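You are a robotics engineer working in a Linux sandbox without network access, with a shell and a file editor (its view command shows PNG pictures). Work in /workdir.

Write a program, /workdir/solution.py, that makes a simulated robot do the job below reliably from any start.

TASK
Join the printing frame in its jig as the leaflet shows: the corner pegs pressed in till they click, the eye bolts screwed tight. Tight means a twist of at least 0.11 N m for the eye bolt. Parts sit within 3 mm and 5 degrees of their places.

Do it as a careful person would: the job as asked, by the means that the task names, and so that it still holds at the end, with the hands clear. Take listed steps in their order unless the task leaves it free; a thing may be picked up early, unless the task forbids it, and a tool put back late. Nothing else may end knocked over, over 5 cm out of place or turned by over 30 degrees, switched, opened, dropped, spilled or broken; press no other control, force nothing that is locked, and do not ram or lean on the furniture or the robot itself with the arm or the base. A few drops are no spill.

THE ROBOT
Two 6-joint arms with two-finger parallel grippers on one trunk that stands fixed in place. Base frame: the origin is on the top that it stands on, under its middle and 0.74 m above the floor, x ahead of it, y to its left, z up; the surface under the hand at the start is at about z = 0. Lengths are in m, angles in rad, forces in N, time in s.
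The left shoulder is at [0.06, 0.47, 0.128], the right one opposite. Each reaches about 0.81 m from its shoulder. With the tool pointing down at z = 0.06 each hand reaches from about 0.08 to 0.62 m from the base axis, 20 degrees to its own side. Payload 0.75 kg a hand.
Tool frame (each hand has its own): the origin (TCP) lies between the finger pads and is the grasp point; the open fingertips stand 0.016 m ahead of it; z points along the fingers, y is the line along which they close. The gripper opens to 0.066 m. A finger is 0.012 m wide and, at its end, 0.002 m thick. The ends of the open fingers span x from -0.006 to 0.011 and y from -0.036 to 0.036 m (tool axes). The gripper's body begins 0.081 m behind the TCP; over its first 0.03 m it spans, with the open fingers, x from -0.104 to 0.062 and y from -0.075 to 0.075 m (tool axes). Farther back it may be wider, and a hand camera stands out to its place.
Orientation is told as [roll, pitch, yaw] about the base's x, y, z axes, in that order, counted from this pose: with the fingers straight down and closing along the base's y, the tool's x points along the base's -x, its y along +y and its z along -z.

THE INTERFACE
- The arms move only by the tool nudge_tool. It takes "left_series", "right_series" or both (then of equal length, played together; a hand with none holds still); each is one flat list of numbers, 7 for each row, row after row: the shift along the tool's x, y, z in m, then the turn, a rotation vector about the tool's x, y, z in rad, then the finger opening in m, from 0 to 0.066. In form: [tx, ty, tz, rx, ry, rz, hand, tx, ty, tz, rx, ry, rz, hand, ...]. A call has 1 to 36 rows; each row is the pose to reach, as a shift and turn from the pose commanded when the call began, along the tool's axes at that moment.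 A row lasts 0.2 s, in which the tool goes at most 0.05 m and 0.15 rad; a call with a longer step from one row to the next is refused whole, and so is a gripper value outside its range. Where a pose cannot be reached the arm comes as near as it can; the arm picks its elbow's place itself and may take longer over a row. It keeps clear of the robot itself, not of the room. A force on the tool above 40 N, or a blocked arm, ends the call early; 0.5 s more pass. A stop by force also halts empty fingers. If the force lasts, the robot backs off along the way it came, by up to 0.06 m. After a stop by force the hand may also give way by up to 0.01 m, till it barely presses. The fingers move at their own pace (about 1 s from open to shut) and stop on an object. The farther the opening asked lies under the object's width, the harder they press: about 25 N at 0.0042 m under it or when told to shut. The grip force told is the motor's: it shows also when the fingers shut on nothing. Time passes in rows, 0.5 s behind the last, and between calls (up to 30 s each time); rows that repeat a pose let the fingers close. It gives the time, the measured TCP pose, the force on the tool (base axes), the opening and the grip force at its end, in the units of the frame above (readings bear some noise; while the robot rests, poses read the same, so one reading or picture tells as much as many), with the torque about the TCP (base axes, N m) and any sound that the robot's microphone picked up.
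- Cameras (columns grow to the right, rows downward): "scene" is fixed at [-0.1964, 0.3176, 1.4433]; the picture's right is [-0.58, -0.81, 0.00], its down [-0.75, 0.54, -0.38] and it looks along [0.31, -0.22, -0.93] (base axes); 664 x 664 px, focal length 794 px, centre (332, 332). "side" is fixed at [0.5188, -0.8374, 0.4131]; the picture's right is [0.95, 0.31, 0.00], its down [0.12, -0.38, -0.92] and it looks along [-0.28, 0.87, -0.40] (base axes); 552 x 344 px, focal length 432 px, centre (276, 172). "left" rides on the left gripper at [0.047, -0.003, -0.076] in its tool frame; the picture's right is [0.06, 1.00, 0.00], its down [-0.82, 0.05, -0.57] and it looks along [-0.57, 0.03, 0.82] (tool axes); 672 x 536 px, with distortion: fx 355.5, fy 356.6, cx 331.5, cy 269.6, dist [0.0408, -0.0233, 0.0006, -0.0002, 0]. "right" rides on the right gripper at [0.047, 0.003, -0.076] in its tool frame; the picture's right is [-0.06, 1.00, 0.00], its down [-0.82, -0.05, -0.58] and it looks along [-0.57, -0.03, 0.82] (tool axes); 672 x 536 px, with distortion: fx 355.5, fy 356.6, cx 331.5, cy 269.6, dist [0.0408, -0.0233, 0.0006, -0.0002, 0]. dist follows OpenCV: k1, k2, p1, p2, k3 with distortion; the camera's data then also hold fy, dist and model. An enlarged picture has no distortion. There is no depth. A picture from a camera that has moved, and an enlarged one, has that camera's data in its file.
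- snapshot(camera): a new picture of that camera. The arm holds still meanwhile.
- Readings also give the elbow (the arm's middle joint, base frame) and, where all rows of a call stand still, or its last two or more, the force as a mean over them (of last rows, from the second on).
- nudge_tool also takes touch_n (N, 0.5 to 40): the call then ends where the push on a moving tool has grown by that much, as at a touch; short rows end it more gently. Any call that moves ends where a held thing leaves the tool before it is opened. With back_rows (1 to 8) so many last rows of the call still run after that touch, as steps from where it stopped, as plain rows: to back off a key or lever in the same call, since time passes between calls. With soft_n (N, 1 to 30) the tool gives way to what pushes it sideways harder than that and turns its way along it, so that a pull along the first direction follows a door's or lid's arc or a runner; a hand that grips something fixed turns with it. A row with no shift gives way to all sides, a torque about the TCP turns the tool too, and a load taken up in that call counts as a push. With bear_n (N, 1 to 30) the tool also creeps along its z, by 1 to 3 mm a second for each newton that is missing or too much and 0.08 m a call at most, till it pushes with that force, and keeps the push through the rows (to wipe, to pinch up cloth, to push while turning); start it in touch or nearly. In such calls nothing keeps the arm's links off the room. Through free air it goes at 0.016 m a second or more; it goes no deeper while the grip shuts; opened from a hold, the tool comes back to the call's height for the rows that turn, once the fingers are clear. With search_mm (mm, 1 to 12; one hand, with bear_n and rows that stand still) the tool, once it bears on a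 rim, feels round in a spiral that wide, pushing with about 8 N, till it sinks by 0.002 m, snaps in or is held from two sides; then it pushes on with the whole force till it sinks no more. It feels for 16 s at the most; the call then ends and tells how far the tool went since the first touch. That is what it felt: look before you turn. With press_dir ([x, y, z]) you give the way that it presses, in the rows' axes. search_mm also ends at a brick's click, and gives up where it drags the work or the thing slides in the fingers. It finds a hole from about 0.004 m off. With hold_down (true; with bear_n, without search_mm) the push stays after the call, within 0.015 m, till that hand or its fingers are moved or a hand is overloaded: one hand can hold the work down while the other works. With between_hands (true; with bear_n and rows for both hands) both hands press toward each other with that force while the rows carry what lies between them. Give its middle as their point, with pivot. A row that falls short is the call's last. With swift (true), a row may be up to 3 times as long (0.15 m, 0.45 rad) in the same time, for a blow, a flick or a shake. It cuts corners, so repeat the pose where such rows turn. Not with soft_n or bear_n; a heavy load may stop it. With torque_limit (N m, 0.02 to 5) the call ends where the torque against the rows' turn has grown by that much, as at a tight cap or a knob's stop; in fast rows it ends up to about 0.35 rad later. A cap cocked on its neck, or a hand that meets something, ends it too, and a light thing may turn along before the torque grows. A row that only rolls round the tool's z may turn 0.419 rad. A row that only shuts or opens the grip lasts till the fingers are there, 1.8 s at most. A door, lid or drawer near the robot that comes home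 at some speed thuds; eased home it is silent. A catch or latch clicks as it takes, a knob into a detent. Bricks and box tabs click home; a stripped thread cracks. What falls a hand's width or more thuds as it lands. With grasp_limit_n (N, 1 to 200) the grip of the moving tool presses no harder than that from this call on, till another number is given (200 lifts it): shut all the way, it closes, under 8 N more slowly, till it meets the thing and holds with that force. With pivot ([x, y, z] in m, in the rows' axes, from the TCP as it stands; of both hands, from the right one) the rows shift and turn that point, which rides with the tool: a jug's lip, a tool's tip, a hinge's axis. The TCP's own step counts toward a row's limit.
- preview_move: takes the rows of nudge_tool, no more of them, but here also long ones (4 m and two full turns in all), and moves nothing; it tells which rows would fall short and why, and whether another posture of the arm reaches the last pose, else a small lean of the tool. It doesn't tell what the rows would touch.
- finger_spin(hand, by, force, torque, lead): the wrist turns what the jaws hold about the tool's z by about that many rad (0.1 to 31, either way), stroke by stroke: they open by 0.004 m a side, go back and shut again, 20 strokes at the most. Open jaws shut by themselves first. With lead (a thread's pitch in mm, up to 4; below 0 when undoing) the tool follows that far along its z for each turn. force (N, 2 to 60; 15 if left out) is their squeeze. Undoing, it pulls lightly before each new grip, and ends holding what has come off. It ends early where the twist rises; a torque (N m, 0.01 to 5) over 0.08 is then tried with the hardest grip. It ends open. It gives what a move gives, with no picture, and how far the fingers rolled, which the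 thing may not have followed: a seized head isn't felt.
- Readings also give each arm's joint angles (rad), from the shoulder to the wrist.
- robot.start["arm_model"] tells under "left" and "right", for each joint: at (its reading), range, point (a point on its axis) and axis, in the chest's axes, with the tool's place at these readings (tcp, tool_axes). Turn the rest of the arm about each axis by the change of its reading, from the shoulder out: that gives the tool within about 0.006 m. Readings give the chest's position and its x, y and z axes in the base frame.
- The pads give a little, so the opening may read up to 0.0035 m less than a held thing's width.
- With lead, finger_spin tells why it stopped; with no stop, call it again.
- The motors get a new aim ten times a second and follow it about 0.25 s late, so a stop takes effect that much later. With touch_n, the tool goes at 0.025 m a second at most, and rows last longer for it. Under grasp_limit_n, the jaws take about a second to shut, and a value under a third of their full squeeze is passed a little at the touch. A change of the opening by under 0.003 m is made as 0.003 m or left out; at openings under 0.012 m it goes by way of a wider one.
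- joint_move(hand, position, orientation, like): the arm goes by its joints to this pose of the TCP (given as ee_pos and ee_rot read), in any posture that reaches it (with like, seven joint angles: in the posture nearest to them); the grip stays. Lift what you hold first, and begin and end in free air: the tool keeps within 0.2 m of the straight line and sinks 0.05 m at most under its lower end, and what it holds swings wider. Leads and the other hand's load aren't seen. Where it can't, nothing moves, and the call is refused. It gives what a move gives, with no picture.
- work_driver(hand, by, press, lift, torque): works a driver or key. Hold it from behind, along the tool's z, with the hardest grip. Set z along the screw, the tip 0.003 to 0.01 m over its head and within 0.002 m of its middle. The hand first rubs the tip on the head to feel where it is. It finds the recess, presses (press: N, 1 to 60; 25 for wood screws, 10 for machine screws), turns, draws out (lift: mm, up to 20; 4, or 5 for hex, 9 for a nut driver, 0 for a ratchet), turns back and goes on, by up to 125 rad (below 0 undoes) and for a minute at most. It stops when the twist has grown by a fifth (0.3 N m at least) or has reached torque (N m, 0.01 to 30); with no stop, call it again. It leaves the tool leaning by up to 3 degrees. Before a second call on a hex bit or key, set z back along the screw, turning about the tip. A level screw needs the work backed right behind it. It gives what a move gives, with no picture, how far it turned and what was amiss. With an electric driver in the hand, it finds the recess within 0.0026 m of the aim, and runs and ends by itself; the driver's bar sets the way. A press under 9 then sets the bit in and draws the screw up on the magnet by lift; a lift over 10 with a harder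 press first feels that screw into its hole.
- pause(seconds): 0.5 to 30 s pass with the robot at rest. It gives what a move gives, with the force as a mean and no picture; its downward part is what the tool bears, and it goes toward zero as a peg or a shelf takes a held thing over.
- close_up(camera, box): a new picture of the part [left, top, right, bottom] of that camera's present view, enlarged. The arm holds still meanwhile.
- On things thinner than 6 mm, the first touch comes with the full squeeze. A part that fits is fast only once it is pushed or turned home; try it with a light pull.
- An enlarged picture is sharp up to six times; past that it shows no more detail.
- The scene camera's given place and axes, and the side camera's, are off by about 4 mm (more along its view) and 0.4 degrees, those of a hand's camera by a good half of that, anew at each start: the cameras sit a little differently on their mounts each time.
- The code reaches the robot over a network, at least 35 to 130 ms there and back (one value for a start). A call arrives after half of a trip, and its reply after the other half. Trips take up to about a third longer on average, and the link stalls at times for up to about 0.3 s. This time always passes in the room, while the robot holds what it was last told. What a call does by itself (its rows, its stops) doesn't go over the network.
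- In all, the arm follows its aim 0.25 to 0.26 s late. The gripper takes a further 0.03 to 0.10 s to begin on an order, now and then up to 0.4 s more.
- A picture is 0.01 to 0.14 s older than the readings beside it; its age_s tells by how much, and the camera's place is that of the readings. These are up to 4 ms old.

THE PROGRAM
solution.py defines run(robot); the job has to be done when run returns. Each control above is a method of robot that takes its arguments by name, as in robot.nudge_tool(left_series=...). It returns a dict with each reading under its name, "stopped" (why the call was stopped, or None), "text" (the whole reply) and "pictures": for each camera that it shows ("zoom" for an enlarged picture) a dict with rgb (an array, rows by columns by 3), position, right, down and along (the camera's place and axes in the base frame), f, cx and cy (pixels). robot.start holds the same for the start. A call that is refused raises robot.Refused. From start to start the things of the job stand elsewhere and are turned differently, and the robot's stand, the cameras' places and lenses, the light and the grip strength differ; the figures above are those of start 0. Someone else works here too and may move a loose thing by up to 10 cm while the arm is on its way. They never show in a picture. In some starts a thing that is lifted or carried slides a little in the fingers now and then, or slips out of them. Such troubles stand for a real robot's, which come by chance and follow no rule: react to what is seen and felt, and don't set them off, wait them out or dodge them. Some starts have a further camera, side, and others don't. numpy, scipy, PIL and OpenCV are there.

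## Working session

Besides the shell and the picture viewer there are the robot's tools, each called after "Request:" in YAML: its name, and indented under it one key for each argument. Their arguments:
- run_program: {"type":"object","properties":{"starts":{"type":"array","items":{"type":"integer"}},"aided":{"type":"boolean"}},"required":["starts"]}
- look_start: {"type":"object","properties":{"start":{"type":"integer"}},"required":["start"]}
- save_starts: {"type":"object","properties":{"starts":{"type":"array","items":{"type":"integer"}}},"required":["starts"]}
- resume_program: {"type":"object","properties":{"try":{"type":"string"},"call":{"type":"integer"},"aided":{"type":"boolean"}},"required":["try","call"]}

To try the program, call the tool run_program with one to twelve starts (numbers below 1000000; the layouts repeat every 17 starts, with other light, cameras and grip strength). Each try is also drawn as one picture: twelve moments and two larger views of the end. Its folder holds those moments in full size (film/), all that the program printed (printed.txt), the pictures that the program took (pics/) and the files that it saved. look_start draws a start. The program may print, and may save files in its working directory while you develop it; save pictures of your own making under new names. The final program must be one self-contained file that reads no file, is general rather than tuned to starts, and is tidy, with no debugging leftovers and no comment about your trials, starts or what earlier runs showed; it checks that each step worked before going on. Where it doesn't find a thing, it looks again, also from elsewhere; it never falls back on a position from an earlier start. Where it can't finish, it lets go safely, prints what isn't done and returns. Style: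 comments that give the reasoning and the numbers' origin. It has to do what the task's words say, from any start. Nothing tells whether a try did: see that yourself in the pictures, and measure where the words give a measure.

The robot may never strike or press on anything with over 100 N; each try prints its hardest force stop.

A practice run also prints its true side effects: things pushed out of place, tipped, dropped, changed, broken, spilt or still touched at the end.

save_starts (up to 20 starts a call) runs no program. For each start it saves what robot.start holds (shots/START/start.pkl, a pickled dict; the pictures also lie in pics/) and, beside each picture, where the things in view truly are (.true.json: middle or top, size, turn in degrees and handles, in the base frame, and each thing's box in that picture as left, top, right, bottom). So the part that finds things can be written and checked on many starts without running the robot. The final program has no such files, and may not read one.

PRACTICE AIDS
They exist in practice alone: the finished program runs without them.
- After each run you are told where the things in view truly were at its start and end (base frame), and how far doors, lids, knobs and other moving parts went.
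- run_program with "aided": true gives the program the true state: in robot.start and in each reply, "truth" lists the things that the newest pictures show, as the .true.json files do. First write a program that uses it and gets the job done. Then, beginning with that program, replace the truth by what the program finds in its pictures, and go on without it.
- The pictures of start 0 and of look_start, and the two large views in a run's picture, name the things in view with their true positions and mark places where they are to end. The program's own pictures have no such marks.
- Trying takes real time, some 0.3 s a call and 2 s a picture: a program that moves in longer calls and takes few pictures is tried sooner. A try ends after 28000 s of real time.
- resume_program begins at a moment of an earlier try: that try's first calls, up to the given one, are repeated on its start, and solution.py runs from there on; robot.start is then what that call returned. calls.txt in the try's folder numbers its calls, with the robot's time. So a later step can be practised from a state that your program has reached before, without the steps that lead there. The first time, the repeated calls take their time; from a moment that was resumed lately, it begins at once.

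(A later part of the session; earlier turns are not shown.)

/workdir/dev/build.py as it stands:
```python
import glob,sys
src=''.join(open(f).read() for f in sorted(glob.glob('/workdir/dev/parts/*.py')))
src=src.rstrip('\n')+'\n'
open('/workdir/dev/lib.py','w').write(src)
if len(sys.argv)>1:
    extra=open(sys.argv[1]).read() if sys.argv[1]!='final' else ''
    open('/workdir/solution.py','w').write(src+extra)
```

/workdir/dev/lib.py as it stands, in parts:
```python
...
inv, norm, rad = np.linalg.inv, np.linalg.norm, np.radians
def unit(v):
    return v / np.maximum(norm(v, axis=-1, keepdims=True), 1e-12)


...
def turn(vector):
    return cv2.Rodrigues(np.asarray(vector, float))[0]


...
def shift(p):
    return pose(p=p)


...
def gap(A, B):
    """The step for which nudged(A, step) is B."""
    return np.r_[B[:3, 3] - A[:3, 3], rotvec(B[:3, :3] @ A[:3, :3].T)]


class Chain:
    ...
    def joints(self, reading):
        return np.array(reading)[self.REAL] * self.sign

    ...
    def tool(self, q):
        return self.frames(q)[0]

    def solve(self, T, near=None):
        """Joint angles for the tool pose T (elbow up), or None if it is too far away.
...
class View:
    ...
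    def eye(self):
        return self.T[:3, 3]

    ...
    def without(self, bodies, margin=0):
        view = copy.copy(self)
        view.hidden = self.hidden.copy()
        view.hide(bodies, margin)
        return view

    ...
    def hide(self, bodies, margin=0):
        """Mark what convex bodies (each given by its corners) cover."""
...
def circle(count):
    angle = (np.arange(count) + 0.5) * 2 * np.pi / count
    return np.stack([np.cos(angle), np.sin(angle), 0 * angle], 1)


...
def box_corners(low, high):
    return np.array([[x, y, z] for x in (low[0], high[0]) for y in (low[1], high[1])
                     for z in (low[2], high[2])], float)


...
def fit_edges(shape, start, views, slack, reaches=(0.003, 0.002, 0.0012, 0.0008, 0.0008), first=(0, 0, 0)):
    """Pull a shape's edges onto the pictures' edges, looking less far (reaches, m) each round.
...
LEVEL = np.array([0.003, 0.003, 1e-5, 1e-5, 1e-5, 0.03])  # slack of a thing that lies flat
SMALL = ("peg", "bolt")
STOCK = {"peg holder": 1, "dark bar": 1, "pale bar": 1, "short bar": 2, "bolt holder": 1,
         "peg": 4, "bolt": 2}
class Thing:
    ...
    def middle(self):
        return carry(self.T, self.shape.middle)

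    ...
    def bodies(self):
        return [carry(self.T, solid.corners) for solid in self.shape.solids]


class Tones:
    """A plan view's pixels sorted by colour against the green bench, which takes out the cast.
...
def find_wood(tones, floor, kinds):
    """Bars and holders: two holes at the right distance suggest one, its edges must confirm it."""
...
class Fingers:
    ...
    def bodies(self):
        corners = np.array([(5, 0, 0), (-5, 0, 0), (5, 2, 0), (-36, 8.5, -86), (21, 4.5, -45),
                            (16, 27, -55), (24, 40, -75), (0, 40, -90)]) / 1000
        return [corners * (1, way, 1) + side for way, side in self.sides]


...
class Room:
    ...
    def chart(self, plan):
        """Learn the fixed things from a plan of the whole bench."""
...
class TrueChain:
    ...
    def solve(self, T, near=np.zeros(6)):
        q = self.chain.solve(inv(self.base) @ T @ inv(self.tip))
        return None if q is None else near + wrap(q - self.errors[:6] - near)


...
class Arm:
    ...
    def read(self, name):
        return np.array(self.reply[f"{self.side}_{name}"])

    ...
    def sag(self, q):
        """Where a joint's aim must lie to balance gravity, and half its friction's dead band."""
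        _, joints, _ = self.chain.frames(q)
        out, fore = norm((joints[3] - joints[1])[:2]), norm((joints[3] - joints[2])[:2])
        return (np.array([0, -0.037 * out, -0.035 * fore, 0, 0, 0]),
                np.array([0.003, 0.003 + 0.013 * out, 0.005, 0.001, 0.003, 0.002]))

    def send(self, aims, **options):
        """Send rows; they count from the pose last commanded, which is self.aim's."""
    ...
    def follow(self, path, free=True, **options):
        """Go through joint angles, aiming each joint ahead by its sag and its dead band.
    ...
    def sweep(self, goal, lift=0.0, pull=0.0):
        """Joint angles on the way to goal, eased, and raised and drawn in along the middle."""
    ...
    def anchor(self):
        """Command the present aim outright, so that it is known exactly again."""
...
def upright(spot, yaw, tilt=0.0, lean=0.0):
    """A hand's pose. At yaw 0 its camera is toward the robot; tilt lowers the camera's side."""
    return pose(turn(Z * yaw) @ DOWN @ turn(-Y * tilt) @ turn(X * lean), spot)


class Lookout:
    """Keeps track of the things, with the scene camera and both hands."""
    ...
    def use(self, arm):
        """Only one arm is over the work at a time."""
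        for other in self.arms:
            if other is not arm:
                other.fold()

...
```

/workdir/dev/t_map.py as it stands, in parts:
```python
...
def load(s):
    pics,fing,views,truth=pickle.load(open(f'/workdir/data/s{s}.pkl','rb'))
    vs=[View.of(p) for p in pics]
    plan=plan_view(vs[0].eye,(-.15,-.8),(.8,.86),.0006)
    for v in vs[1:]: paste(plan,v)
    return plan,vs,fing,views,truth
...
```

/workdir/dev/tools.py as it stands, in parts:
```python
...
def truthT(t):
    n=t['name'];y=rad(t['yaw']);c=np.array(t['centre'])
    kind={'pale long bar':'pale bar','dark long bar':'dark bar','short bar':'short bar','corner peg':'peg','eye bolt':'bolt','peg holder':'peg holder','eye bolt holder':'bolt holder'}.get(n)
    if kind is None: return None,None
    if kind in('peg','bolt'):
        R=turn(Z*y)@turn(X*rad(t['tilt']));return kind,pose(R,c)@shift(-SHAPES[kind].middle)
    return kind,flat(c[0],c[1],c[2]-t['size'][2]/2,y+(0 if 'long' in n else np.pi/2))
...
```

```bash
cd /workdir/runs; cat 014_start*/printed.txt | cut -c1-190 | grep -E '^[02] '; tail -5 014_start10/calls.txt | cut -c1-400
```

```text
0   1.0 [ 3.7  1.5 19.2  2.0 38.8 -1.0] q-aim [ 3.7 32.3  7.8 -2.0 -1.3  2.9] [ 2.7 -3.0  0.2]
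0   2.0 [ 3.7  1.5 19.1  2.0 38.8 -1.0] q-aim [ 3.7 36.6 -0.1 -2.0  2.2  2.9] [ 3.7 -3.8  0.2]
0   3.0 [ 4.8  1.2 20.5  2.0 39.8 -1.0] q-aim [ 3.1 37.8  3.0 -2.0 -1.0  2.4] [ 2.8 -4.5 -0.2]
0   4.0 [ 4.9  1.2 20.1  2.0 39.8 -1.0] q-aim [ 3.1 41.2 -4.4 -2.0  3.0  2.3] [ 3.1 -4.3  0.4]
0   5.0 [ 6.6  0.4 19.5  2.0 39.8 -1.0] q-aim [ 1.5 38.0 -0.8 -2.0  2.5  0.8] [ 3.9 -3.7  0.4]
0   6.0 [ 7.7  0.3 20.2  2.0 41.8 -1.0] q-aim [ 1.4 39.8 -1.5 -2.0  3.5  0.7] [ 3.3 -3.6 -0.8]
0   7.0 [ 9.7  0.3 20.0  2.0 39.8 -1.0] q-aim [ 1.4 33.7  8.9 -2.0 -2.8  0.6] [ 2.9 -4.9 -0.2]
0   8.0 [10.9  0.5 19.1  2.0 39.8 -1.0] q-aim [ 1.7 32.6  7.8 -2.0 -0.6  0.9] [ 3.3 -2.7  0.8]
0   9.0 [10.9  0.5 19.0  2.0 39.8 -1.0] q-aim [ 1.7 36.6  0.4 -2.0  2.7  0.9] [ 3.1 -4.1 -0.1]
0  10.0 [11.9  0.4 19.1  2.0 39.8 -1.0] q-aim [ 1.5 36.8  0.8 -2.0  2.2  0.7] [ 3.9 -4.2  0.2]
0  11.0 [12.9  0.3 19.2  2.0 39.8 -1.0] q-aim [ 1.4 36.6  1.5 -2.0  1.7  0.6] [ 3.2 -3.8  0.6]
0  12.0 [14.0  0.2 19.0  2.0 39.8 -1.0] q-aim [ 1.1 36.0  1.9 -2.0  1.9  0.4] [ 2.1 -4.7 -0.3]
0  13.0 [15.0  0.1 18.9  2.0 39.8 -1.0] q-aim [ 0.9 36.1  1.7 -2.0  1.9  0.2] [ 2.3 -4.2 -0.3]
0  14.0 [15.8  0.2 18.8  2.0 39.8 -1.0] q-aim [ 1.1 36.9  0.1 -2.0  2.8  0.4] [ 3.4 -4.8 -0.2]
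0  13.0 [15.8  0.2 18.7  2.0 39.8 -1.0] q-aim [ 1.1 32.8  6.8 -2.0  0.2  0.4] [ 0.8 -1.7 -0.2]
0  12.0 [15.8  0.2 18.4  2.0 37.8 -1.0] q-aim [ 1.1 27.0 15.8 -2.0 -5.0  0.4] [ 1.2 -1.4  0.2]
0  11.0 [15.7  0.3 18.2  2.0 37.8 -1.0] q-aim [ 1.4 23.3 21.5 -2.0 -7.0  0.7] [-0.5  0.0 -0.5]
0  10.0 [14.6  0.5 16.1  2.0 32.8 -1.0] q-aim [ 1.7 17.8 23.5 -2.0 -8.5  1.0] [-1.3  1.3 -2.3]
0   9.0 [13.3  0.2 13.6  2.0 29.8 -1.0] q-aim [ 1.2 14.9 20.2 -2.0 -5.3  0.5] [-1.0  2.3 -0.9]
0   8.0 [13.0  0.3 13.3  2.0 27.8 -1.0] q-aim [ 1.3 10.1 27.5 -2.0 -9.8  0.6] [-2.4  2.5 -0.7]
0   7.0 [11.7  0.3 10.6  2.0 22.8 -1.0] q-aim [ 1.3  5.7 26.1 -2.0 -9.0  0.6] [-2.7  1.9 -0.4]
0   6.0 [10.1  0.4  7.8  2.0 19.8 -1.0] q-aim [ 1.5  3.7 19.9 -2.0 -3.8  0.8] [-2.2  3.2 -1.3]
0   5.0 [ 8.9  0.2  7.9  2.0 19.8 -1.0] q-aim [ 1.2  4.3 19.2 -2.0 -3.7  0.5] [-2.9  3.7 -1.7]
0   4.0 [ 7.8  0.3  8.5  2.0 19.8 -1.0] q-aim [ 1.3  5.3 19.2 -2.0 -4.8  0.6] [-2.7  3.2 -0.9]
0   3.0 [ 7.3  0.3  8.7  2.0 19.8 -1.0] q-aim [ 1.3  3.3 23.5 -2.0 -7.0  0.5] [-3.1  3.0 -0.6]
0   2.0 [ 5.4  0.2  7.6  2.0 17.8 -1.0] q-aim [ 1.2  4.6 17.5 -2.0 -4.4  0.4] [-3.1  3.4 -0.6]
0   1.0 [ 3.9  0.2  7.7  2.0 19.8 -1.0] q-aim [ 1.2  8.1 11.6 -2.0  0.1  0.4] [-3.3  3.4 -1.3]
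0   0.0 [ 2.9  0.3  8.2  2.0 19.8 -1.0] q-aim [ 1.3  8.5 12.6 -2.0 -1.4  0.5] [-3.6  3.6 -0.9]
0  -1.0 [ 0.9  0.3  8.8  2.0 19.8 -1.0] q-aim [ 1.3 13.3  6.0 -2.0  0.5  0.5] [-2.7  3.5 -0.5]
0  -2.0 [ 0.9  0.3  8.7  2.0 19.8 -1.0] q-aim [ 1.3  8.9 13.5 -2.0 -2.6  0.5] [-1.6  2.7 -1.2]
0  -3.0 [ 0.3  0.3  8.6  2.0 19.8 -1.0] q-aim [ 1.3  6.6 17.3 -2.0 -4.0  0.5] [-2.3  3.7 -0.8]
0  -4.0 [-1.4  0.4  8.7  2.0 19.8 -1.0] q-aim [ 1.6  9.9 11.8 -2.0 -1.9  0.7] [-3.0  3.4 -0.9]
0  -5.0 [-2.0  0.2  7.7  2.0 19.8 -1.0] q-aim [ 1.1  7.7 12.4 -2.0 -0.3  0.3] [-3.2  3.9 -0.5]
0  -6.0 [-2.7  0.2  7.9  2.0 19.8 -1.0] q-aim [ 1.2  6.1 15.7 -2.0 -2.0  0.3] [-3.6  4.1 -0.6]
0   0.0 [ 1.4  0.2 16.8  2.0 34.8 -1.0] q-aim [ 1.1 32.7 -0.9 -2.0  3.0  0.3] [ 2.5 -3.7  0.1]
2   1.0 [ 1.2  0.1 17.2  2.0 32.8 -1.0] q-aim [ 1.0 31.6 -1.3 -2.0  2.5  0.2] [ 3.1 -2.7  1.6]
2   2.0 [ 1.2  0.1 17.2  2.0 32.8 -1.0] q-aim [ 1.0 31.1 -3.9 -2.0  5.5  0.2] [ 2.5 -3.4 -0.1]
2   3.0 [ 2.0  0.1 19.3  2.0 34.8 -1.0] q-aim [ 0.9 30.4  1.5 -2.0  2.9  0.1] [ 2.3 -2.3  0.3]
2   4.0 [ 2.1  0.1 20.2  2.0 32.8 -1.0] q-aim [ 1.0 28.3  4.9 -2.0 -0.3  0.2] [ 3.0 -4.1  0.1]
2   5.0 [ 2.0  0.1 20.6  2.0 32.8 -1.0] q-aim [ 0.9 28.3  2.8 -2.0  1.7  0.1] [ 3.3 -2.9  0.5]
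2   6.0 [ 3.2 -0.1 22.8  2.0 36.8 -1.0] q-aim [ 0.6 27.5  8.1 -2.0  1.1 -0.1] [ 2.5 -4.0  1.2]
2   7.0 [ 3.3 -0.0 23.8  2.0 36.8 -1.0] q-aim [ 0.8 27.2  8.7 -2.0  0.9  0.0] [ 3.2 -4.2  0.1]
2   8.0 [ 3.3 -0.0 23.7  2.0 34.8 -1.0] q-aim [ 0.8 24.9  9.0 -2.0  0.8  0.0] [ 1.6 -1.7  0.2]
2   9.0 [ 2.8 -0.0 23.6  2.0 33.8 -1.0] q-aim [ 0.7 25.6  4.1 -2.0  4.0 -0.0] [ 2.1 -1.8  0.3]
2  10.0 [ 2.7  0.0 23.6  2.0 31.8 -1.0] q-aim [ 0.8 24.0  3.7 -2.0  4.1  0.0] [ 1.0 -1.4 -0.3]
2  11.0 [ 2.0 -0.1 23.7  2.0 29.8 -1.0] q-aim [ 0.5 24.6 -0.4 -2.0  5.6 -0.2] [ 1.5 -2.0 -0.8]
2  12.0 [ 3.3  0.0 27.5  2.0 31.8 -1.0] q-aim [ 0.8 23.0 11.9 -2.0 -3.0  0.1] [ 2.5 -3.5  0.4]
2  13.0 [ 3.3  0.0 27.8  2.0 29.8 -1.0] q-aim [ 0.8 20.9 13.2 -2.0 -4.3  0.1] [ 2.5 -2.5  1.1]
2  14.0 [ 3.4  0.1 27.9  2.0 29.8 -1.0] q-aim [ 0.9 20.0 11.7 -2.0 -1.9  0.2] [ 2.3 -2.7  0.4]
2  13.0 [ 3.5  0.1 27.8  2.0 31.8 -1.0] q-aim [ 0.9 21.6 11.8 -2.0 -1.7  0.2] [ 2.2 -2.3  0.8]
2  12.0 [ 3.7  0.0 27.7  2.0 31.8 -1.0] q-aim [ 0.9 21.6 15.0 -2.0 -4.8  0.1] [ 0.5  0.0 -1.7]
2  11.0 [ 3.5  0.2 25.3  2.0 32.8 -1.0] q-aim [ 1.2 22.1  9.3 -2.0  1.4  0.4] [-0.7  0.8 -0.8]
2  10.0 [ 3.2  0.2 25.0  2.0 31.8 -1.0] q-aim [ 1.1 22.6 10.8 -2.0 -1.6  0.3] [ 0.4  0.2 -2.4]
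2   9.0 [ 3.2  0.2 24.8  2.0 31.8 -1.0] q-aim [ 1.2 23.3 12.3 -2.0 -3.8  0.5] [-0.1 -0.1 -1.4]
2   8.0 [ 3.8 -0.1 24.7  2.0 32.8 -1.0] q-aim [ 0.5 21.8 18.0 -2.0 -7.0 -0.2] [-1.6  0.5 -2.4]
2   7.0 [ 3.7 -0.0 23.0  2.0 34.8 -1.0] q-aim [ 0.7 23.3 12.9 -2.0 -1.4 -0.1] [-2.1  1.8 -1.7]
2   6.0 [ 3.8  0.0 22.7  2.0 34.8 -1.0] q-aim [ 0.8 23.3 15.2 -2.0 -3.8  0.0] [ 0.2  0.5 -1.3]
2   5.0 [ 3.8 -0.1 21.7  1.0 36.8 -1.0] q-aim [ 0.3 24.7 12.7 -1.0 -0.7 -0.6] [-1.8  1.9 -2.0]
2   4.0 [ 4.0 -0.0 21.0  1.0 36.8 -1.0] q-aim [ 0.3 23.9 15.2 -1.0 -2.3 -0.5] [-1.5  1.3 -1.6]
2   3.0 [ 4.2  0.1 19.9  1.0 37.8 -1.0] q-aim [ 0.6 24.0 14.7 -1.0 -0.9 -0.3] [-1.3  1.8 -1.4]
2   2.0 [ 3.9  0.1 19.6  1.0 36.8 -1.0] q-aim [ 0.5 24.4 16.3 -1.0 -3.9 -0.4] [-1.4  1.2 -0.5]
2   1.0 [ 3.9 -0.0 18.3  1.0 36.8 -1.0] q-aim [ 0.3 24.0 16.1 -1.0 -3.3 -0.5] [-1.1  1.6 -1.8]
2   0.0 [ 3.9  0.2 16.7  1.0 36.8 -1.0] q-aim [ 0.8 23.8 14.3 -1.0 -1.4 -0.1] [-1.6  0.8 -0.5]
2  -1.0 [ 3.1  0.1 15.0  2.0 34.8 -1.0] q-aim [ 1.0 24.9 10.1 -2.0 -0.2  0.2] [-1.4  2.3 -1.7]
2  -2.0 [ 3.5  0.1 14.7  2.0 36.8 -1.0] q-aim [ 0.9 25.1 12.1 -2.0 -0.4  0.1] [-0.4  0.9 -1.4]
2  -3.0 [ 3.2  0.1 14.4  2.0 34.8 -1.0] q-aim [ 1.0 24.8 14.9 -2.0 -4.9  0.2] [-0.4  1.5 -0.6]
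2  -4.0 [ 4.1  0.2 14.2  2.0 38.8 -1.0] q-aim [ 1.1 24.9 17.5 -2.0 -3.6  0.3] [-1.0  0.7 -1.9]
2  -5.0 [ 3.9  0.2 13.8  2.0 38.8 -1.0] q-aim [ 1.1 25.7 18.0 -2.0 -5.0  0.3] [-0.5 -0.3 -1.9]
2  -6.0 [ 3.6  0.2 11.4  2.0 36.8 -1.0] q-aim [ 1.2 24.6 15.4 -2.0 -3.1  0.3] [-0.9  1.9 -1.4]
2   0.0 [ 1.7  0.1 12.5  2.0 27.8 -1.0] q-aim [ 1.0 22.9  1.9 -2.0  3.0  0.2] [ 3.3 -2.5  0.5]
72 74.6 s nudge_tool
73 75.5 s nudge_tool
74 76.5 s nudge_tool
75 77.5 s nudge_tool
76 78.4 s nudge_tool
```

```bash
cd /workdir/dev; cat > x_id.py <<'E'


def run(robot):
    import pickle
    np.set_printoptions(suppress=True,precision=1,linewidth=170,floatmode='fixed')
    L=Lookout(robot)
    for a in L.arms: a.anchor()
    a=L.arms[0];L.use(a);ang=.9*a.inward
    T=upright(a.chain.shoulder*(1,1,0)+turn(Z*ang)@(.52,0,.09),ang)
    goal=a.true.solve(T);a.follow(a.sweep(goal));sag,band=a.sag(goal)
    d=np.array([1,1,-1,1,1,1.])
    for k in range(30):
        aim=goal+sag+d*k*.001
        a.send([aim-d*.04,aim-d*.08,aim-d*.08,aim-d*.08,aim-d*.04]+[aim]*4)
        ja=a.chain.joints(a.read('joint angles'))
        print('A',k,gap(np.eye(4),inv(a.chain.tool(aim))@a.chain.tool(a.q))*1e3,'ja-aim',(ja-aim)*1e3,a.read('force'))
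E
./py build.py x_id.py
```

```text
(no output)
```

Request:
run_program:
  starts: [10]
  aided: true

```text
start 10: the program ran to its end; ended at 81 s after 35 calls; force stops 0; side effects: none; picture: runs/015_start10/film.png
truly, at the start (base frame, m): pale long bar middle [0.293, 0.232, 0.012], turned -2.0 degrees; dark long bar middle [0.157, 0.293, 0.012], turned -3.0 degrees; short bar middle [0.081, -0.258, 0.012], turned -165.0 degrees; short bar middle [0.52, -0.398, 0.012], turned 170.0 degrees; corner peg middle [0.292, -0.191, 0.008], turned -63.0 degrees; corner peg middle [0.25, -0.442, 0.008], turned 152.0 degrees; corner peg middle [0.443, -0.259, 0.008], turned -105.0 degrees; corner peg middle [0.36, -0.17, 0.008], turned -135.0 degrees; eye bolt middle [0.413, 0.161, 0.007], turned 97.0 degrees; eye bolt middle [0.191, 0.161, 0.007], turned 96.0 degrees; peg holder middle [0.285, -0.37, 0.015], turned -90.0 degrees; frame leaflet middle [0.581, 0.035, 0.133], turned -96.0 degrees; eye bolt holder middle [0.285, 0.37, 0.012], turned -90.0 degrees
truly, at the end (base frame, m): pale long bar middle [0.293, 0.232, 0.012], turned -2.0 degrees; dark long bar middle [0.157, 0.293, 0.012], turned -3.0 degrees; short bar middle [0.081, -0.258, 0.012], turned -165.0 degrees; short bar middle [0.52, -0.398, 0.012], turned 170.0 degrees; corner peg middle [0.292, -0.191, 0.008], turned -63.0 degrees; corner peg middle [0.25, -0.442, 0.008], turned 152.0 degrees; corner peg middle [0.443, -0.259, 0.008], turned -105.0 degrees; corner peg middle [0.36, -0.17, 0.008], turned -135.0 degrees; eye bolt middle [0.413, 0.161, 0.007], turned 97.0 degrees; eye bolt middle [0.191, 0.161, 0.007], turned 96.0 degrees; frame leaflet middle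 [0.581, 0.035, 0.133], turned -96.0 degrees; peg holder middle [0.285, -0.37, 0.015], turned -90.0 degrees; eye bolt holder middle [0.285, 0.37, 0.012], turned -90.0 degrees; lid middle [0.62, -0.61, 0.081], turned -80.0 degrees; empty brown ink tub middle [0.62, -0.61, 0.041], turned -80.0 degrees
8  0.8] ja-aim [ 2.0 13.6  3.4  0.0 -0.8  2.0] [-2.6  3.3 -0.8]
A 4 [ 3.8 -0.3  8.7  4.0 19.8 -6.3] ja-aim [ 2.0  3.6 20.4 -4.0 -4.8 -4.0] [-2.1  2.2  0.3]
A 5 [ 4.6 -2.0  7.2  2.1 21.8 -3.4] ja-aim [-2.0  1.6 22.4 -2.0 -0.8 -5.0] [-2.8  2.9  0.1]
A 6 [ 3.6 -0.1  7.0  3.1 14.8 -3.5] ja-aim [ 2.0  1.6 20.4 -3.0 -5.8 -1.0] [-2.8  3.3 -1.2]
A 7 [ 1.8 -0.2  6.6  2.1 22.7 -1.5] ja-aim [ 1.0 14.6 -4.6 -2.0 13.2  0.0] [-3.1  3.0 -1.4]
A 8 [ 7.2 -1.7  6.3  4.1 21.7 -4.6] ja-aim [ 0.0 -8.4 38.4 -5.0 -5.8 -5.0] [-3.3  3.0 -0.6]
A 9 [ 2.6 -1.4  5.4  2.1 22.7 -1.6] ja-aim [-1.0 11.6 -0.6 -2.0 14.2 -2.0] [-2.6  4.4 -1.4]
A 10 [ 0.8 -0.4  4.6  1.2 16.7 -1.7] ja-aim [ 0.0 13.6 -8.6 -1.0 13.2 -1.0] [-2.9  3.2 -1.0]
A 11 [ 2.4  2.1  7.7  3.1 16.7 -3.8] ja-aim [ 6.0  7.6 11.4 -2.0 -1.8  3.0] [-1.9  3.9 -1.0]
A 12 [ 2.3 -0.9  8.5  5.2 21.6 -1.8] ja-aim [ 1.0 13.6  3.4 -5.0  4.2  0.0] [-3.5  3.2 -0.3]
A 13 [ 4.6  1.3  7.6  4.2 22.6 -1.9] ja-aim [ 6.0  3.6 20.4 -4.0  0.2  4.0] [-3.5  3.6 -1.9]
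A 14 [ 5.3  2.0  8.3  2.2 20.6 -3.9] ja-aim [ 5.0 -0.4 30.4 -2.0 -6.8  3.0] [-3.2  3.3 -0.3]
A 15 [ 6.2 -0.7  6.1  3.2 19.6 -2.0] ja-aim [ 0.0 -7.4 34.4 -3.0 -5.8 -3.0] [-3.7  3.3 -1.3]
A 16 [ 5.3 -0.4  6.2  2.2 22.6 -5.0] ja-aim [ 1.0  0.6 19.4 -2.0  2.2 -4.0] [-0.9  0.9  0.5]
A 17 [ 2.7  1.3  9.5  3.2 21.5 -0.1] ja-aim [ 3.0 10.6 12.4 -3.0 -0.8  4.0] [-2.9  3.0 -1.7]
A 18 [ 4.1 -0.4  8.7  2.1 16.6 -7.2] ja-aim [  1.0   0.6  28.4  -2.0 -10.8  -6.0] [-3.2  2.9 -1.1]
A 19 [ 5.4 -2.6  9.0  2.1 18.5 -4.2] ja-aim [ -4.0  -2.4  35.4  -2.0 -11.8  -7.0] [-3.2  3.4 -0.4]
A 20 [ 5.8  1.3 10.0  1.1 18.5 -9.2] ja-aim [  4.0  -5.4  43.4  -1.0 -19.8  -6.0] [-2.4  3.6 -0.2]
A 21 [ 3.3 -0.0  8.4  2.1 17.4 -4.3] ja-aim [ 1.0  4.6 19.4  0.0 -6.8 -2.0] [-1.6  2.7 -0.8]
A 22 [ 2.3  1.6  8.6  3.1 21.4 -6.3] ja-aim [ 5.0 12.6  8.4 -3.0  3.2 -1.0] [-3.6  3.0 -0.8]
A 23 [ 2.0  1.3  6.4  0.1 18.4 -6.3] ja-aim [ 3.0 11.6  0.4  0.0  7.2 -2.0] [-3.5  3.6 -1.2]
A 24 [ 3.0  1.8  7.3  3.1 17.2 -2.4] ja-aim [ 5.0  4.6 15.4 -3.0 -3.8  4.0] [-1.9  4.1 -0.1]
A 25 [ 4.0 -1.2  9.1  0.1 20.3 -6.4] ja-aim [-1.0  3.6 23.4 -1.0 -4.8 -8.0] [-2.5  3.7 -0.6]
A 26 [ 1.9 -3.1  6.3  1.1 17.3 -7.5] ja-aim [ -4.0   8.6   7.4  -2.0   4.2 -12.0] [-2.9  3.8 -0.3]
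A 27 [ 1.6  0.0  7.1  1.1 19.3 -9.5] ja-aim [ 0.0 14.6 -0.6 -1.0  8.2 -8.0] [-3.6  3.4 -1.3]
A 28 [ 4.2 -2.8  6.8  2.0 22.1 -4.4] ja-aim [-4.0  2.6 18.4 -2.0  2.2 -7.0] [-3.1  4.1 -0.8]
A 29 [ 0.9 -2.1  5.8 -1.0 21.0 -4.4] ja-aim [-3.0 15.6 -8.6  1.0 15.2 -8.0] [-3.3  3.8 -1.0]
```

```bash
cd /workdir/dev; cat > x_id.py <<'E'


def run(robot):
    import pickle
    np.set_printoptions(suppress=True,precision=1,linewidth=170,floatmode='fixed')
    L=Lookout(robot)
    for a in L.arms: a.anchor()
    a=L.arms[0];L.use(a);ang=.9*a.inward
    T=upright(a.chain.shoulder*(1,1,0)+turn(Z*ang)@(.40,0,.09),ang)
    goal=a.true.solve(T);a.follow(a.sweep(goal));sag,band=a.sag(goal)
    A=a.chain.tool(goal+sag)
    def go(y,n=2,**k):
        a.send([a.chain.solve(A@shift(Y*y),goal)]*n,**k);return (gap(np.eye(4),inv(A)@a.chain.tool(a.q))[1]-y)*1e3
    y=0;way=1
    for s,n in[(.2,2),(.5,2),(1,2),(2,2),(2,6),(4,2),(4,2),(8,2)]:
        y+=way*.01;e=[go(y)]
        for k in range(12): y+=way*s/1e3;e.append(go(y,n))
        print('step',s,n,np.array(e)*way);way=-way
    for k in range(6):
        y+=way*.02;print('zero',np.array([go(y,3),go(y),go(y),go(y)])*way)
E
./py build.py x_id.py
```

```text
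(no output)
```

Request:
run_program:
  starts: [10,8]
  aided: true

```text
start 10: the program ran to its end; ended at 144 s after 133 calls; force stops 0; side effects: none; picture: runs/016_start10/film.png
truly, at the start (base frame, m): pale long bar middle [0.293, 0.232, 0.012], turned -2.0 degrees; dark long bar middle [0.157, 0.293, 0.012], turned -3.0 degrees; short bar middle [0.081, -0.258, 0.012], turned -165.0 degrees; short bar middle [0.52, -0.398, 0.012], turned 170.0 degrees; corner peg middle [0.292, -0.191, 0.008], turned -63.0 degrees; corner peg middle [0.25, -0.442, 0.008], turned 152.0 degrees; corner peg middle [0.443, -0.259, 0.008], turned -105.0 degrees; corner peg middle [0.36, -0.17, 0.008], turned -135.0 degrees; eye bolt middle [0.413, 0.161, 0.007], turned 97.0 degrees; eye bolt middle [0.191, 0.161, 0.007], turned 96.0 degrees; peg holder middle [0.285, -0.37, 0.015], turned -90.0 degrees; frame leaflet middle [0.581, 0.035, 0.133], turned -96.0 degrees; eye bolt holder middle [0.285, 0.37, 0.012], turned -90.0 degrees
truly, at the end (base frame, m): pale long bar middle [0.293, 0.232, 0.012], turned -2.0 degrees; dark long bar middle [0.157, 0.293, 0.012], turned -3.0 degrees; short bar middle [0.081, -0.258, 0.012], turned -165.0 degrees; short bar middle [0.52, -0.398, 0.012], turned 170.0 degrees; corner peg middle [0.292, -0.191, 0.008], turned -63.0 degrees; corner peg middle [0.25, -0.442, 0.008], turned 152.0 degrees; corner peg middle [0.443, -0.259, 0.008], turned -105.0 degrees; corner peg middle [0.36, -0.17, 0.008], turned -135.0 degrees; eye bolt middle [0.413, 0.161, 0.007], turned 97.0 degrees; eye bolt middle [0.191, 0.161, 0.007], turned 96.0 degrees; eye bolt holder middle [0.285, 0.37, 0.012], turned -90.0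 degrees; peg holder middle [0.285, -0.37, 0.015], turned -90.0 degrees; frame leaflet middle [0.581, 0.035, 0.133], turned -96.0 degrees; lid middle [0.62, -0.61, 0.081], turned -80.0 degrees; empty brown ink tub middle [0.62, -0.61, 0.041], turned -80.0 degrees
step 0.2 2 [ 0.5  0.3  0.1 -0.0 -0.4 -0.7 -0.9 -0.7 -1.0 -1.2 -1.5 -1.6 -1.7]
step 0.5 2 [ 0.3 -0.2 -0.8 -1.2 -1.6 -1.4 -1.5 -1.5 -1.4 -1.2 -1.7 -0.7 -0.8]
step 1 2 [-1.2 -2.2 -1.6 -1.5 -1.0 -0.4 -1.4 -1.2 -1.9 -1.5 -2.4 -0.8 -1.7]
step 2 2 [-0.8 -1.1 -0.7 -1.2 -0.6 -0.7 -1.2 -1.8 -1.1 -1.1 -1.1 -0.4 -0.8]
step 2 6 [-0.2 -0.6 -1.2 -0.5 -1.4 -1.1 -0.4 -0.7 -1.1 -0.3 -0.8 -0.6 -0.1]
step 4 2 [-1.6 -2.3 -1.4 -1.9 -0.9 -1.2 -1.3 -1.5 -0.2 -1.1 -1.1 -0.6 -1.6]
step 4 2 [-1.0 -1.1 -0.4 -0.6 -0.9 -0.7 -0.8 -1.1 -1.7 -1.4 -1.3 -1.3 -1.1]
step 8 2 [-0.9 -0.3 -0.3 -1.2 -1.0 -0.9 -1.4 -2.0 -1.8 -0.2 -0.2 -2.1 -0.7]
zero [-0.3 -0.3 -0.2 -0.2]
zero [0.1 0.2 0.1 0.2]
zero [-0.4 -0.4 -0.5 -0.4]
zero [0.1 0.1 0.1 0.1]
zero [1.1 1.1 1.1 1.1]
zero [0.1 0.1 0.1 0.2]

start 8: the program ran to its end; ended at 150 s after 133 calls; force stops 0; side effects: none; picture: runs/016_start8/film.png
truly, at the start (base frame, m): pale long bar middle [0.319, 0.221, 0.012], turned 4.0 degrees; dark long bar middle [0.364, 0.291, 0.012], turned -1.0 degrees; short bar middle [0.127, -0.168, 0.012], turned -127.0 degrees; short bar middle [0.439, -0.258, 0.012], turned -110.0 degrees; corner peg middle [0.496, -0.138, 0.008], turned 36.0 degrees; corner peg middle [0.203, -0.346, 0.008], turned 95.0 degrees; corner peg middle [0.406, -0.381, 0.008], turned 40.0 degrees; corner peg middle [0.422, -0.466, 0.008], turned -100.0 degrees; eye bolt middle [0.334, 0.1, 0.019], turned 86.0 degrees; eye bolt middle [0.4, 0.444, 0.007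], turned 32.0 degrees; frame leaflet middle [0.634, 0.058, 0.133], turned -93.0 degrees; peg holder middle [0.39, -0.346, 0.015], turned -89.0 degrees; eye bolt holder middle [0.335, 0.37, 0.012], turned -90.0 degrees
truly, at the end (base frame, m): pale long bar middle [0.319, 0.221, 0.012], turned 4.0 degrees; dark long bar middle [0.364, 0.291, 0.012], turned -1.0 degrees; short bar middle [0.127, -0.168, 0.012], turned -127.0 degrees; short bar middle [0.439, -0.258, 0.012], turned -110.0 degrees; corner peg middle [0.496, -0.138, 0.008], turned 36.0 degrees; corner peg middle [0.203, -0.346, 0.008], turned 95.0 degrees; corner peg middle [0.406, -0.381, 0.008], turned 40.0 degrees; corner peg middle [0.422, -0.466, 0.008], turned -100.0 degrees; eye bolt middle [0.334, 0.1, 0.019], turned 86.0 degrees; eye bolt middle [0.4, 0.444, 0.007], turned 32.0 degrees; eye bolt holder middle [0.335, 0.37, 0.012], turned -90.0 degrees; peg holder middle [0.39, -0.346, 0.015], turned -89.0 degrees; frame leaflet middle [0.634, 0.058, 0.133], turned -93.0 degrees; lid middle [0.67, -0.61, 0.081], turned -80.0 degrees; empty brown ink tub middle [0.67, -0.61, 0.041], turned -80.0 degrees
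step 0.2 2 [-1.2 -1.6 -1.2 -1.3 -1.6 -1.5 -1.8 -1.1 -1.3 -1.5 -1.7 -1.8 -2.0]
step 0.5 2 [-0.7 -1.2 -1.3 -1.0 -0.8 -0.4 -0.9 -0.7 -0.4 -0.9 -0.9 -1.4 -1.9]
step 1 2 [ 0.5 -0.3 -1.1 -1.0 -1.8 -1.4 -1.3 -1.3 -1.0 -1.0 -0.9 -1.8 -1.4]
step 2 2 [-1.1 -0.1 -1.2 -1.1 -0.8 -1.0 -1.2 -1.4 -2.1 -2.3 -1.7 -1.7 -1.5]
step 2 6 [-0.3 -1.4 -0.9 -1.2 -0.7 -1.0 -1.2 -0.6 -1.2 -1.1 -0.6 -1.2 -0.7]
step 4 2 [ 0.2 -0.6 -1.2 -0.7 -0.7 -1.6 -1.6 -1.8 -1.6 -1.5 -0.8 -0.9 -0.6]
step 4 2 [-1.1 -1.1 -1.2 -1.4 -0.3 -0.6 -1.1 -0.5  0.1 -0.7 -0.7  0.5 -1.1]
step 8 2 [-1.9 -2.0 -1.7 -0.8 -1.1 -1.6 -0.2  0.1  0.2 -0.8 -0.6  0.2 -1.5]
zero [-0.6 -0.7 -0.6 -0.6]
zero [-1.1 -1.0 -1.1 -1.0]
zero [-0.4 -0.4 -0.5 -0.4]
zero [1.0 1.0 0.9 1.0]
zero [0.1 0.1 0.1 0.1]
zero [0.7 0.7 0.7 0.7]
```

```bash
cd /workdir/dev
cat > x_id.py <<'E'


def run(robot):
    import pickle
    np.set_printoptions(suppress=True,precision=1,linewidth=170,floatmode='fixed')
    L=Lookout(robot)
    for a in L.arms: a.anchor()
    a=L.arms[0];L.use(a);ang=.9*a.inward
    T=upright(a.chain.shoulder*(1,1,0)+turn(Z*ang)@(.48,0,.07),ang)
    goal=a.true.solve(T);a.follow(a.sweep(goal));sag,band=a.sag(goal)
    A=a.chain.tool(goal+sag)
    for ax in (1,0,2):
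        def go(y):
            a.aim=a.chain.solve(A@shift(np.eye(3)[ax]*y),goal);a.anchor();a.send([a.aim]*2);return (gap(np.eye(4),inv(A)@a.chain.tool(a.q))[:3]-y*np.eye(3)[ax])*1e3
        y=0;way=-1
        for s in[.5,2]:
            y+=way*.01;e=[go(y)];t=a.reply['clock']
            for k in range(12): y+=way*s/1e3;e.append(go(y))
            print('step',ax,s,(a.reply['clock']-t)/12);print(np.array(e).T);way=-way
E
./py build.py x_id.py
```

```text
(no output)
```

Request:
run_program:
  starts: [10]
  aided: true

```text
start 10: the program ran to its end; ended at 145 s after 161 calls; force stops 0; side effects: none; picture: runs/017_start10/film.png
truly, at the start (base frame, m): pale long bar middle [0.293, 0.232, 0.012], turned -2.0 degrees; dark long bar middle [0.157, 0.293, 0.012], turned -3.0 degrees; short bar middle [0.081, -0.258, 0.012], turned -165.0 degrees; short bar middle [0.52, -0.398, 0.012], turned 170.0 degrees; corner peg middle [0.292, -0.191, 0.008], turned -63.0 degrees; corner peg middle [0.25, -0.442, 0.008], turned 152.0 degrees; corner peg middle [0.443, -0.259, 0.008], turned -105.0 degrees; corner peg middle [0.36, -0.17, 0.008], turned -135.0 degrees; eye bolt middle [0.413, 0.161, 0.007], turned 97.0 degrees; eye bolt middle [0.191, 0.161, 0.007], turned 96.0 degrees; peg holder middle [0.285, -0.37, 0.015], turned -90.0 degrees; frame leaflet middle [0.581, 0.035, 0.133], turned -96.0 degrees; eye bolt holder middle [0.285, 0.37, 0.012], turned -90.0 degrees
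truly, at the end (base frame, m): pale long bar middle [0.293, 0.232, 0.012], turned -2.0 degrees; dark long bar middle [0.157, 0.293, 0.012], turned -3.0 degrees; short bar middle [0.081, -0.258, 0.012], turned -165.0 degrees; short bar middle [0.52, -0.398, 0.012], turned 170.0 degrees; corner peg middle [0.292, -0.191, 0.008], turned -63.0 degrees; corner peg middle [0.25, -0.442, 0.008], turned 152.0 degrees; corner peg middle [0.443, -0.259, 0.008], turned -105.0 degrees; corner peg middle [0.36, -0.17, 0.008], turned -135.0 degrees; eye bolt middle [0.413, 0.161, 0.007], turned 97.0 degrees; eye bolt middle [0.191, 0.161, 0.007], turned 96.0 degrees; frame leaflet middle [0.581, 0.035, 0.133], turned -96.0 degrees; peg holder middle [0.285, -0.37, 0.015], turned -90.0 degrees; eye bolt holder middle [0.285, 0.37, 0.012], turned -90.0 degrees; lid middle [0.62, -0.61, 0.081], turned -80.0 degrees; empty brown ink tub middle [0.62, -0.61, 0.041], turned -80.0 degrees
step 1 0.5 1.7249999999999996
[[ 5.2  5.0  4.9  4.3  4.3  4.2  3.9  3.8  3.7  3.6  3.6  3.5  3.2]
 [ 0.1  0.7  1.1  0.7  1.1  0.7  1.1  0.8  1.4  1.2  1.2  1.6  1.0]
 [17.6 17.2 16.6 16.1 15.8 15.3 14.8 14.4 14.3 14.0 13.6 13.3 12.9]]
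step 1 2 1.7250000000000003
[[ 3.1  3.2  3.1  2.9  3.0  2.9  3.1  3.2  3.2  3.2  3.2  2.8  3.3]
 [-0.9 -1.2 -1.0 -1.7 -1.0 -1.5 -1.3 -0.9 -1.3 -0.7 -1.5 -1.1 -1.6]
 [12.8 12.6 12.3 12.2 12.2 11.8 11.7 11.7 11.5 11.3 11.4 11.1 10.9]]
step 0 0.5 1.7250000000000003
[[ 4.1  4.3  4.0  4.3  3.8  4.0  4.4  3.8  4.0  4.4  3.2  3.5  3.8]
 [-0.3 -0.3 -0.2 -0.1 -0.1 -0.1 -0.1 -0.0  0.0  0.0  0.2  0.2  0.3]
 [ 7.3  7.2  7.5  7.4  7.0  7.2  7.5  7.3  7.2  7.5  7.1  7.1  7.6]]
step 0 2 1.7416666666666671
[[ 2.6  2.4  2.2  2.4  2.4  2.4  2.2  2.0  2.8  2.2  2.8  2.1  1.6]
 [-0.2  0.1 -0.1  0.1 -0.1 -0.1 -0.2 -0.3 -0.2 -0.2 -0.4 -0.3 -0.2]
 [17.8 16.8 16.9 16.8 16.5 17.2 16.2 16.3 16.5 15.8 15.7 16.1 15.6]]
step 2 0.5 1.7250000000000003
[[ 3.7  3.7  3.5  3.3  3.6  3.4  3.6  3.5  3.3  3.6  3.4  3.3  3.3]
 [-0.4 -0.1 -0.1 -0.0 -0.1 -0.1  0.1  0.1  0.1 -0.1  0.0  0.0  0.1]
 [ 7.2  7.5  7.9  8.3  8.7  9.1  9.4  9.7 10.0 10.4 10.6 10.3 10.6]]
step 2 2 1.749999999999999
[[ 0.8  0.9  1.2  1.4  1.5  1.5  1.2  1.3  1.4  1.6  1.5  1.7  1.0]
 [ 0.0  0.0  0.1  0.3  0.1 -0.2 -0.1 -0.1  0.0  0.1  0.1  0.1  0.0]
 [ 3.0  2.9  2.7  2.8  3.6  2.9  2.7  2.7  3.5  3.5  3.0  3.7  2.8]]
```

```bash
cd /workdir/dev
cat t_map.py t_find.py; grep -n "fit\|inhand\|placed" ../runs/011_start8/printed.txt | cut -c1-150; head -1 ../runs/011_start8/printed.txt
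```

```text
import sys; sys.path.insert(0,'/workdir/dev')
from lib import *
import pickle,time
def load(s):
    pics,fing,views,truth=pickle.load(open(f'/workdir/data/s{s}.pkl','rb'))
    vs=[View.of(p) for p in pics]
    plan=plan_view(vs[0].eye,(-.15,-.8),(.8,.86),.0006)
    for v in vs[1:]: paste(plan,v)
    return plan,vs,fing,views,truth
if __name__=='__main__':
    t=time.time();plan,*_=load(10);print(time.time()-t)
    cv2.imwrite('/tmp/a.png',cv2.resize(np.rot90(plan.rgb)[...,::-1],None,fx=.66,fy=.66,interpolation=cv2.INTER_AREA))
from tools import *
ims=[]
for s in map(int,sys.argv[2:]):
    plan,vs,fing,views,truth=load(s);t0=time.time()
    for y in (.47,-.47): plan.hide([np.vstack([circle(8)*.112+(.06,y,z) for z in(0,.02)]),np.vstack([circle(8)*.07+(.06,y,0),circle(8)*.06+(.04,y,.2),circle(8)*.06+(-.05,y*.89,.43)]),np.vstack([circle(8)*.06+(-.05,y*.89,.43),circle(8)*.12+(-.32,y*.62,.43),circle(8)*.12+(-.32,y*.62,.2)])])
    plan.hide([box_corners((-.5,-1,0),(-.06,1,0)),box_corners((-.05,-.05,0),(.05,.05,.1))])
    tones=Tones(plan);jig=find_jig(tones);lf=find_leaflet(tones)
    floor=Ground(plan,jig).height
    a,b=lf;back=np.cross(unit(b-a),Z)
    plan.hide([np.array([a,b,a+back*.193+Z*.265,b+back*.193+Z*.265])]);tones=Tones(plan);t1=time.time();wood=find_wood(tones,floor);t2=time.time();plan.hide(jig.bodies()[1:]+[b for t in wood for b in t.bodies()],1)
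    small=find_small(tones,floor,dict(peg=4,bolt=2),wood+[jig]);t3=time.time()
    tr=[Thing(*truthT(t)) for t in truth if truthT(t)[0]]
    near=lambda t,off=0:min([u for u in tr if u.kind==t.kind],key=lambda u:norm(u.middle+off-t.middle))
    off=np.median([t.middle-near(t).middle for t in wood],0)
    o=[(t.kind,t.middle.round(2)) for t in wood if norm(near(t,off).middle+off-t.middle)>.01]
    for t in small:
        u=near(t,off);d=norm((t.middle-u.middle-off)[:2]);o.append(t.kind[0]+'%.2f'%t.merit+('' if d<.004 else '?' if d<.02 else 'X'))
        if d>.004 and t.merit>.6 or d<.02 and t.merit<1: ims.append(cv2.putText(overlay(plan,t.shape,t.T,200,1.4),f'{s} {o[-1]}',(2,14),0,.5,(255,255,0)))
    for u in tr:
        if u.kind in SMALL and all(norm((t.middle-u.middle-off)[:2])>.02 for t in small if t.kind==u.kind): o.append('MISS'+u.kind);ims.append(cv2.putText(overlay(plan,u.shape,shift(off)@u.T,200,1.4),f'{s} miss',(2,14),0,.5,(255,255,0)))
    print(s,len(wood),*o,len(small_spots(tones)),'%.1f %.1f %.1f'%(t1-t0,t2-t1,t3-t2),flush=True)
if ims: sheet(ims[:32],8,f'/tmp/f{sys.argv[1]}.png')
11:fit [-0.42  0.48 -0.   -0.   -0.    0.8 ] 0.7735849056603774 0.7227272727272728
24:inhand [ 0.87  0.04  0.99 -2.27  4.35  0.47] 0.9249058512986725 0.5625 0.0292
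27:inhand [ 0.59 -0.03  1.15  1.23  4.08  0.71] 0.9257091914454841 0.5625 0.0292
30:inhand [ 0.6   0.1   1.04 -4.16  5.8   1.18] 0.9171204947763019 0.5625 0.0292
44:inhand [ 0.13  0.15 -0.09 -7.16 -1.72 -1.91] 0.8952666704792321 0.5625 0.0292
47:placed [ 0.06 -1.6  -0.   -0.   -0.   -1.76] 0.7376734730561036 0.6727272727272727
51:fit [ 0.57  0.08 -0.    0.   -0.    2.33] 0.9284734172949737 0.625
64:inhand [-0.43 -0.06  1.29 -0.36 -0.52  0.63] 0.9192600868316367 0.5063291139240507 0.0292
67:inhand [-0.1  -0.02  1.58 -0.84 -5.69  1.5 ] 0.9147002191655338 0.5063291139240507 0.0292
70:inhand [-0.39 -0.07  1.37  0.29 -1.08  2.14] 0.9228801324404776 0.5063291139240507 0.0292
90:inhand [ 0.61  0.19  0.09 -5.8  -6.08  0.88] 0.9102490465715528 0.5063291139240507 0.0292
93:placed [-0.98  0.45 -0.    0.   -0.   -0.74] 0.9540113255146303 0.5588235294117647
[('short bar', np.float64(1.63)), ('short bar', np.float64(1.5)), ('peg holder', np.float64(1.48)), ('pale bar', np.float64(1.4)), ('dark bar', np.float64(1.35)), ('bolt holder', np.float64(1.33)), ('bolt', np.float64(1.42)), ('bolt', np.float64(1.25)), ('peg', np.float64(1.2)), ('peg', np.float64(1.19)), ('peg', np.float64(1.11)), ('peg', np.float64(1.08))] [] [('mast', array([-0.07, -0.  ,  0.29])), ('stand', array([0.06, 0.47, 0.08])), ('stand', array([ 0.06, -0.47,  0.08])), ('leaflet', array([0.64, 0.05, 0.14])), ('clutter', array([ 0.67, -0.62,  0.05])), ('clutter', array([ 0.59, -0.68,  0.05])), ('clutter', array([ 0.38, -0.73,  0.05])), ('clutter', array([ 0.51, -0.73,  0.05]))] [-0.19 -0.61] [0.75 0.58]
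```

```bash
cd /workdir/dev; cat >> tools.py <<'E'
def plan_of(s):
    plan,vs,fing,views,truth=load(s)
    for y in (.47,-.47): plan.hide([np.vstack([circle(8)*.07+(.06,y,0),circle(8)*.06+(.04,y,.2),circle(8)*.06+(-.05,y*.89,.43)]),np.vstack([circle(8)*.06+(-.05,y*.89,.43),circle(8)*.12+(-.32,y*.62,.43),circle(8)*.12+(-.32,y*.62,.2)])])
    plan.hide([box_corners((-.5,-1,0),(-.06,1,0))])
    return plan,[Thing(*truthT(t)) for t in truth if truthT(t)[0]]
def room0(): return Room([np.array([.06,y,.128]) for y in(.47,-.47)])
E
cat > t_level.py <<'E'
from tools import *
np.set_printoptions(suppress=True,precision=1,linewidth=170,floatmode='fixed')
for s in range(15):
    plan,tr=plan_of(s);room=room0();room.chart(plan);p=plan.without(room.bodies(),1)
    wood=find_wood(Tones(p),room.ground.height,[k for k in STOCK if k not in SMALL])
    near=lambda t:min([u for u in tr if u.kind==t.kind],key=lambda u:norm(u.middle-t.middle))
    bad=[(t.kind,round(t.merit,2),t.middle*100) for t in wood if norm(near(t).middle-t.middle)>.04]
    wood=[t for t in wood if norm(near(t).middle-t.middle)<.04]
    A=np.array([t.middle[0]+1j*t.middle[1] for t in wood]);B=np.array([near(t).middle[0]+1j*near(t).middle[1] for t in wood])
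    sc=abs(np.polyfit(B,A,1)[0]);o=[]
    for t in [room.jig]+wood:
        basis=np.c_[np.diag(LEVEL),unit(plan.eye-t.middle)*.03]
        o.append((fit_edges(t.shape,t.T,[plan],basis)[0]-t.T)[2,3]*1e3)
    print(s,'true z %.1f'%((sc-1)*plan.eye[2]*1e3),np.array(o),''.join(t.kind[0]+t.kind[-3] +' ' for t in wood),'min merit %.2f'%min(t.merit for t in wood),bad)
E
./py t_level.py
```

```text
Traceback (most recent call last):
  File "/workdir/dev/t_level.py", line 12, in <module>
    basis=np.c_[np.diag(LEVEL),unit(plan.eye-t.middle)*.03]
          ~~~~~^^^^^^^^^^^^^^^^^^^^^^^^^^^^^^^^^^^^^^^^^^^^
ValueError: all the input array dimensions except for the concatenation axis must match exactly, but along dimension 0, the array at index 0 has size 6 and the array at index 1 has size 3
```

```bash
cd /workdir/dev; sed -i 's/unit(plan.eye-t.middle)\*.03\]/np.r_[unit(plan.eye-t.middle)*.03,0,0,0]]/' t_level.py; ./py t_level.py
```

```text
0 true z -2.2 [-6.6 -2.5 -7.2 -6.5 -6.0 -6.7 -9.0] pd db pb sb sb bd  min merit 1.44 []
1 true z 5.3 [1.7 6.0 3.9 4.5 3.4 3.2 5.0] pd db pb sb sb bd  min merit 1.45 []
2 true z 2.1 [ -0.2   2.5   1.0   2.0  -1.3 -15.3   1.2] pd db pb sb sb bd  min merit 1.61 []
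3 true z 1.4 [ 2.1  1.3 -0.2  0.1 -1.5 -0.5  1.8] pd db pb sb sb bd  min merit 1.54 []
4 true z 1.8 [-1.2  6.4  0.6  0.3  5.5 -2.2  4.7] pd db pb sb sb bd  min merit 1.26 []
5 true z 3.2 [-0.9  4.5  3.6  2.1  1.1  0.8  3.1] pd db pb sb sb bd  min merit 1.60 []
6 true z 3.4 [-0.6  4.2  3.5 -0.3  2.9  2.5] pd pb sb sb bd  min merit 1.54 []
7 true z -2.6 [-3.3 -5.2 -3.0 -3.4 -4.6 -5.6 -4.6] pd db pb sb sb bd  min merit 1.48 []
8 true z -4.1 [ -8.4  -4.5  -8.6  -8.0  -6.1  -7.9 -10.5] pd db pb sb sb bd  min merit 1.33 [('short bar', np.float64(1.01), array([22.5,  0.1,  2.4]))]
9 true z 0.7 [-3.1 -0.1  1.0  0.1 -1.7 -3.7  0.7] pd db pb sb sb bd  min merit 1.58 []
10 true z 13.6 [ 9.9 12.9 11.8 11.5 10.9  6.6 13.8] pd db pb sb sb bd  min merit 1.26 []
11 true z -2.0 [-3.8  3.2 -2.9 -2.0 -2.2  1.1 -5.4] pd db pb sb sb bd  min merit 1.54 []
12 true z 1.4 [-2.6  3.5  2.5  2.8  2.0  1.0  4.2] pd db pb sb sb bd  min merit 1.37 []
13 true z -0.4 [ 0.7  0.1 -1.8 -1.5 -3.8 -2.0  0.6] pd db pb sb sb bd  min merit 1.52 []
14 true z 2.8 [-2.2  7.0 -1.0 -2.5  7.9  1.2 -1.3] pd db pb sb sb bd  min merit 1.37 []
```

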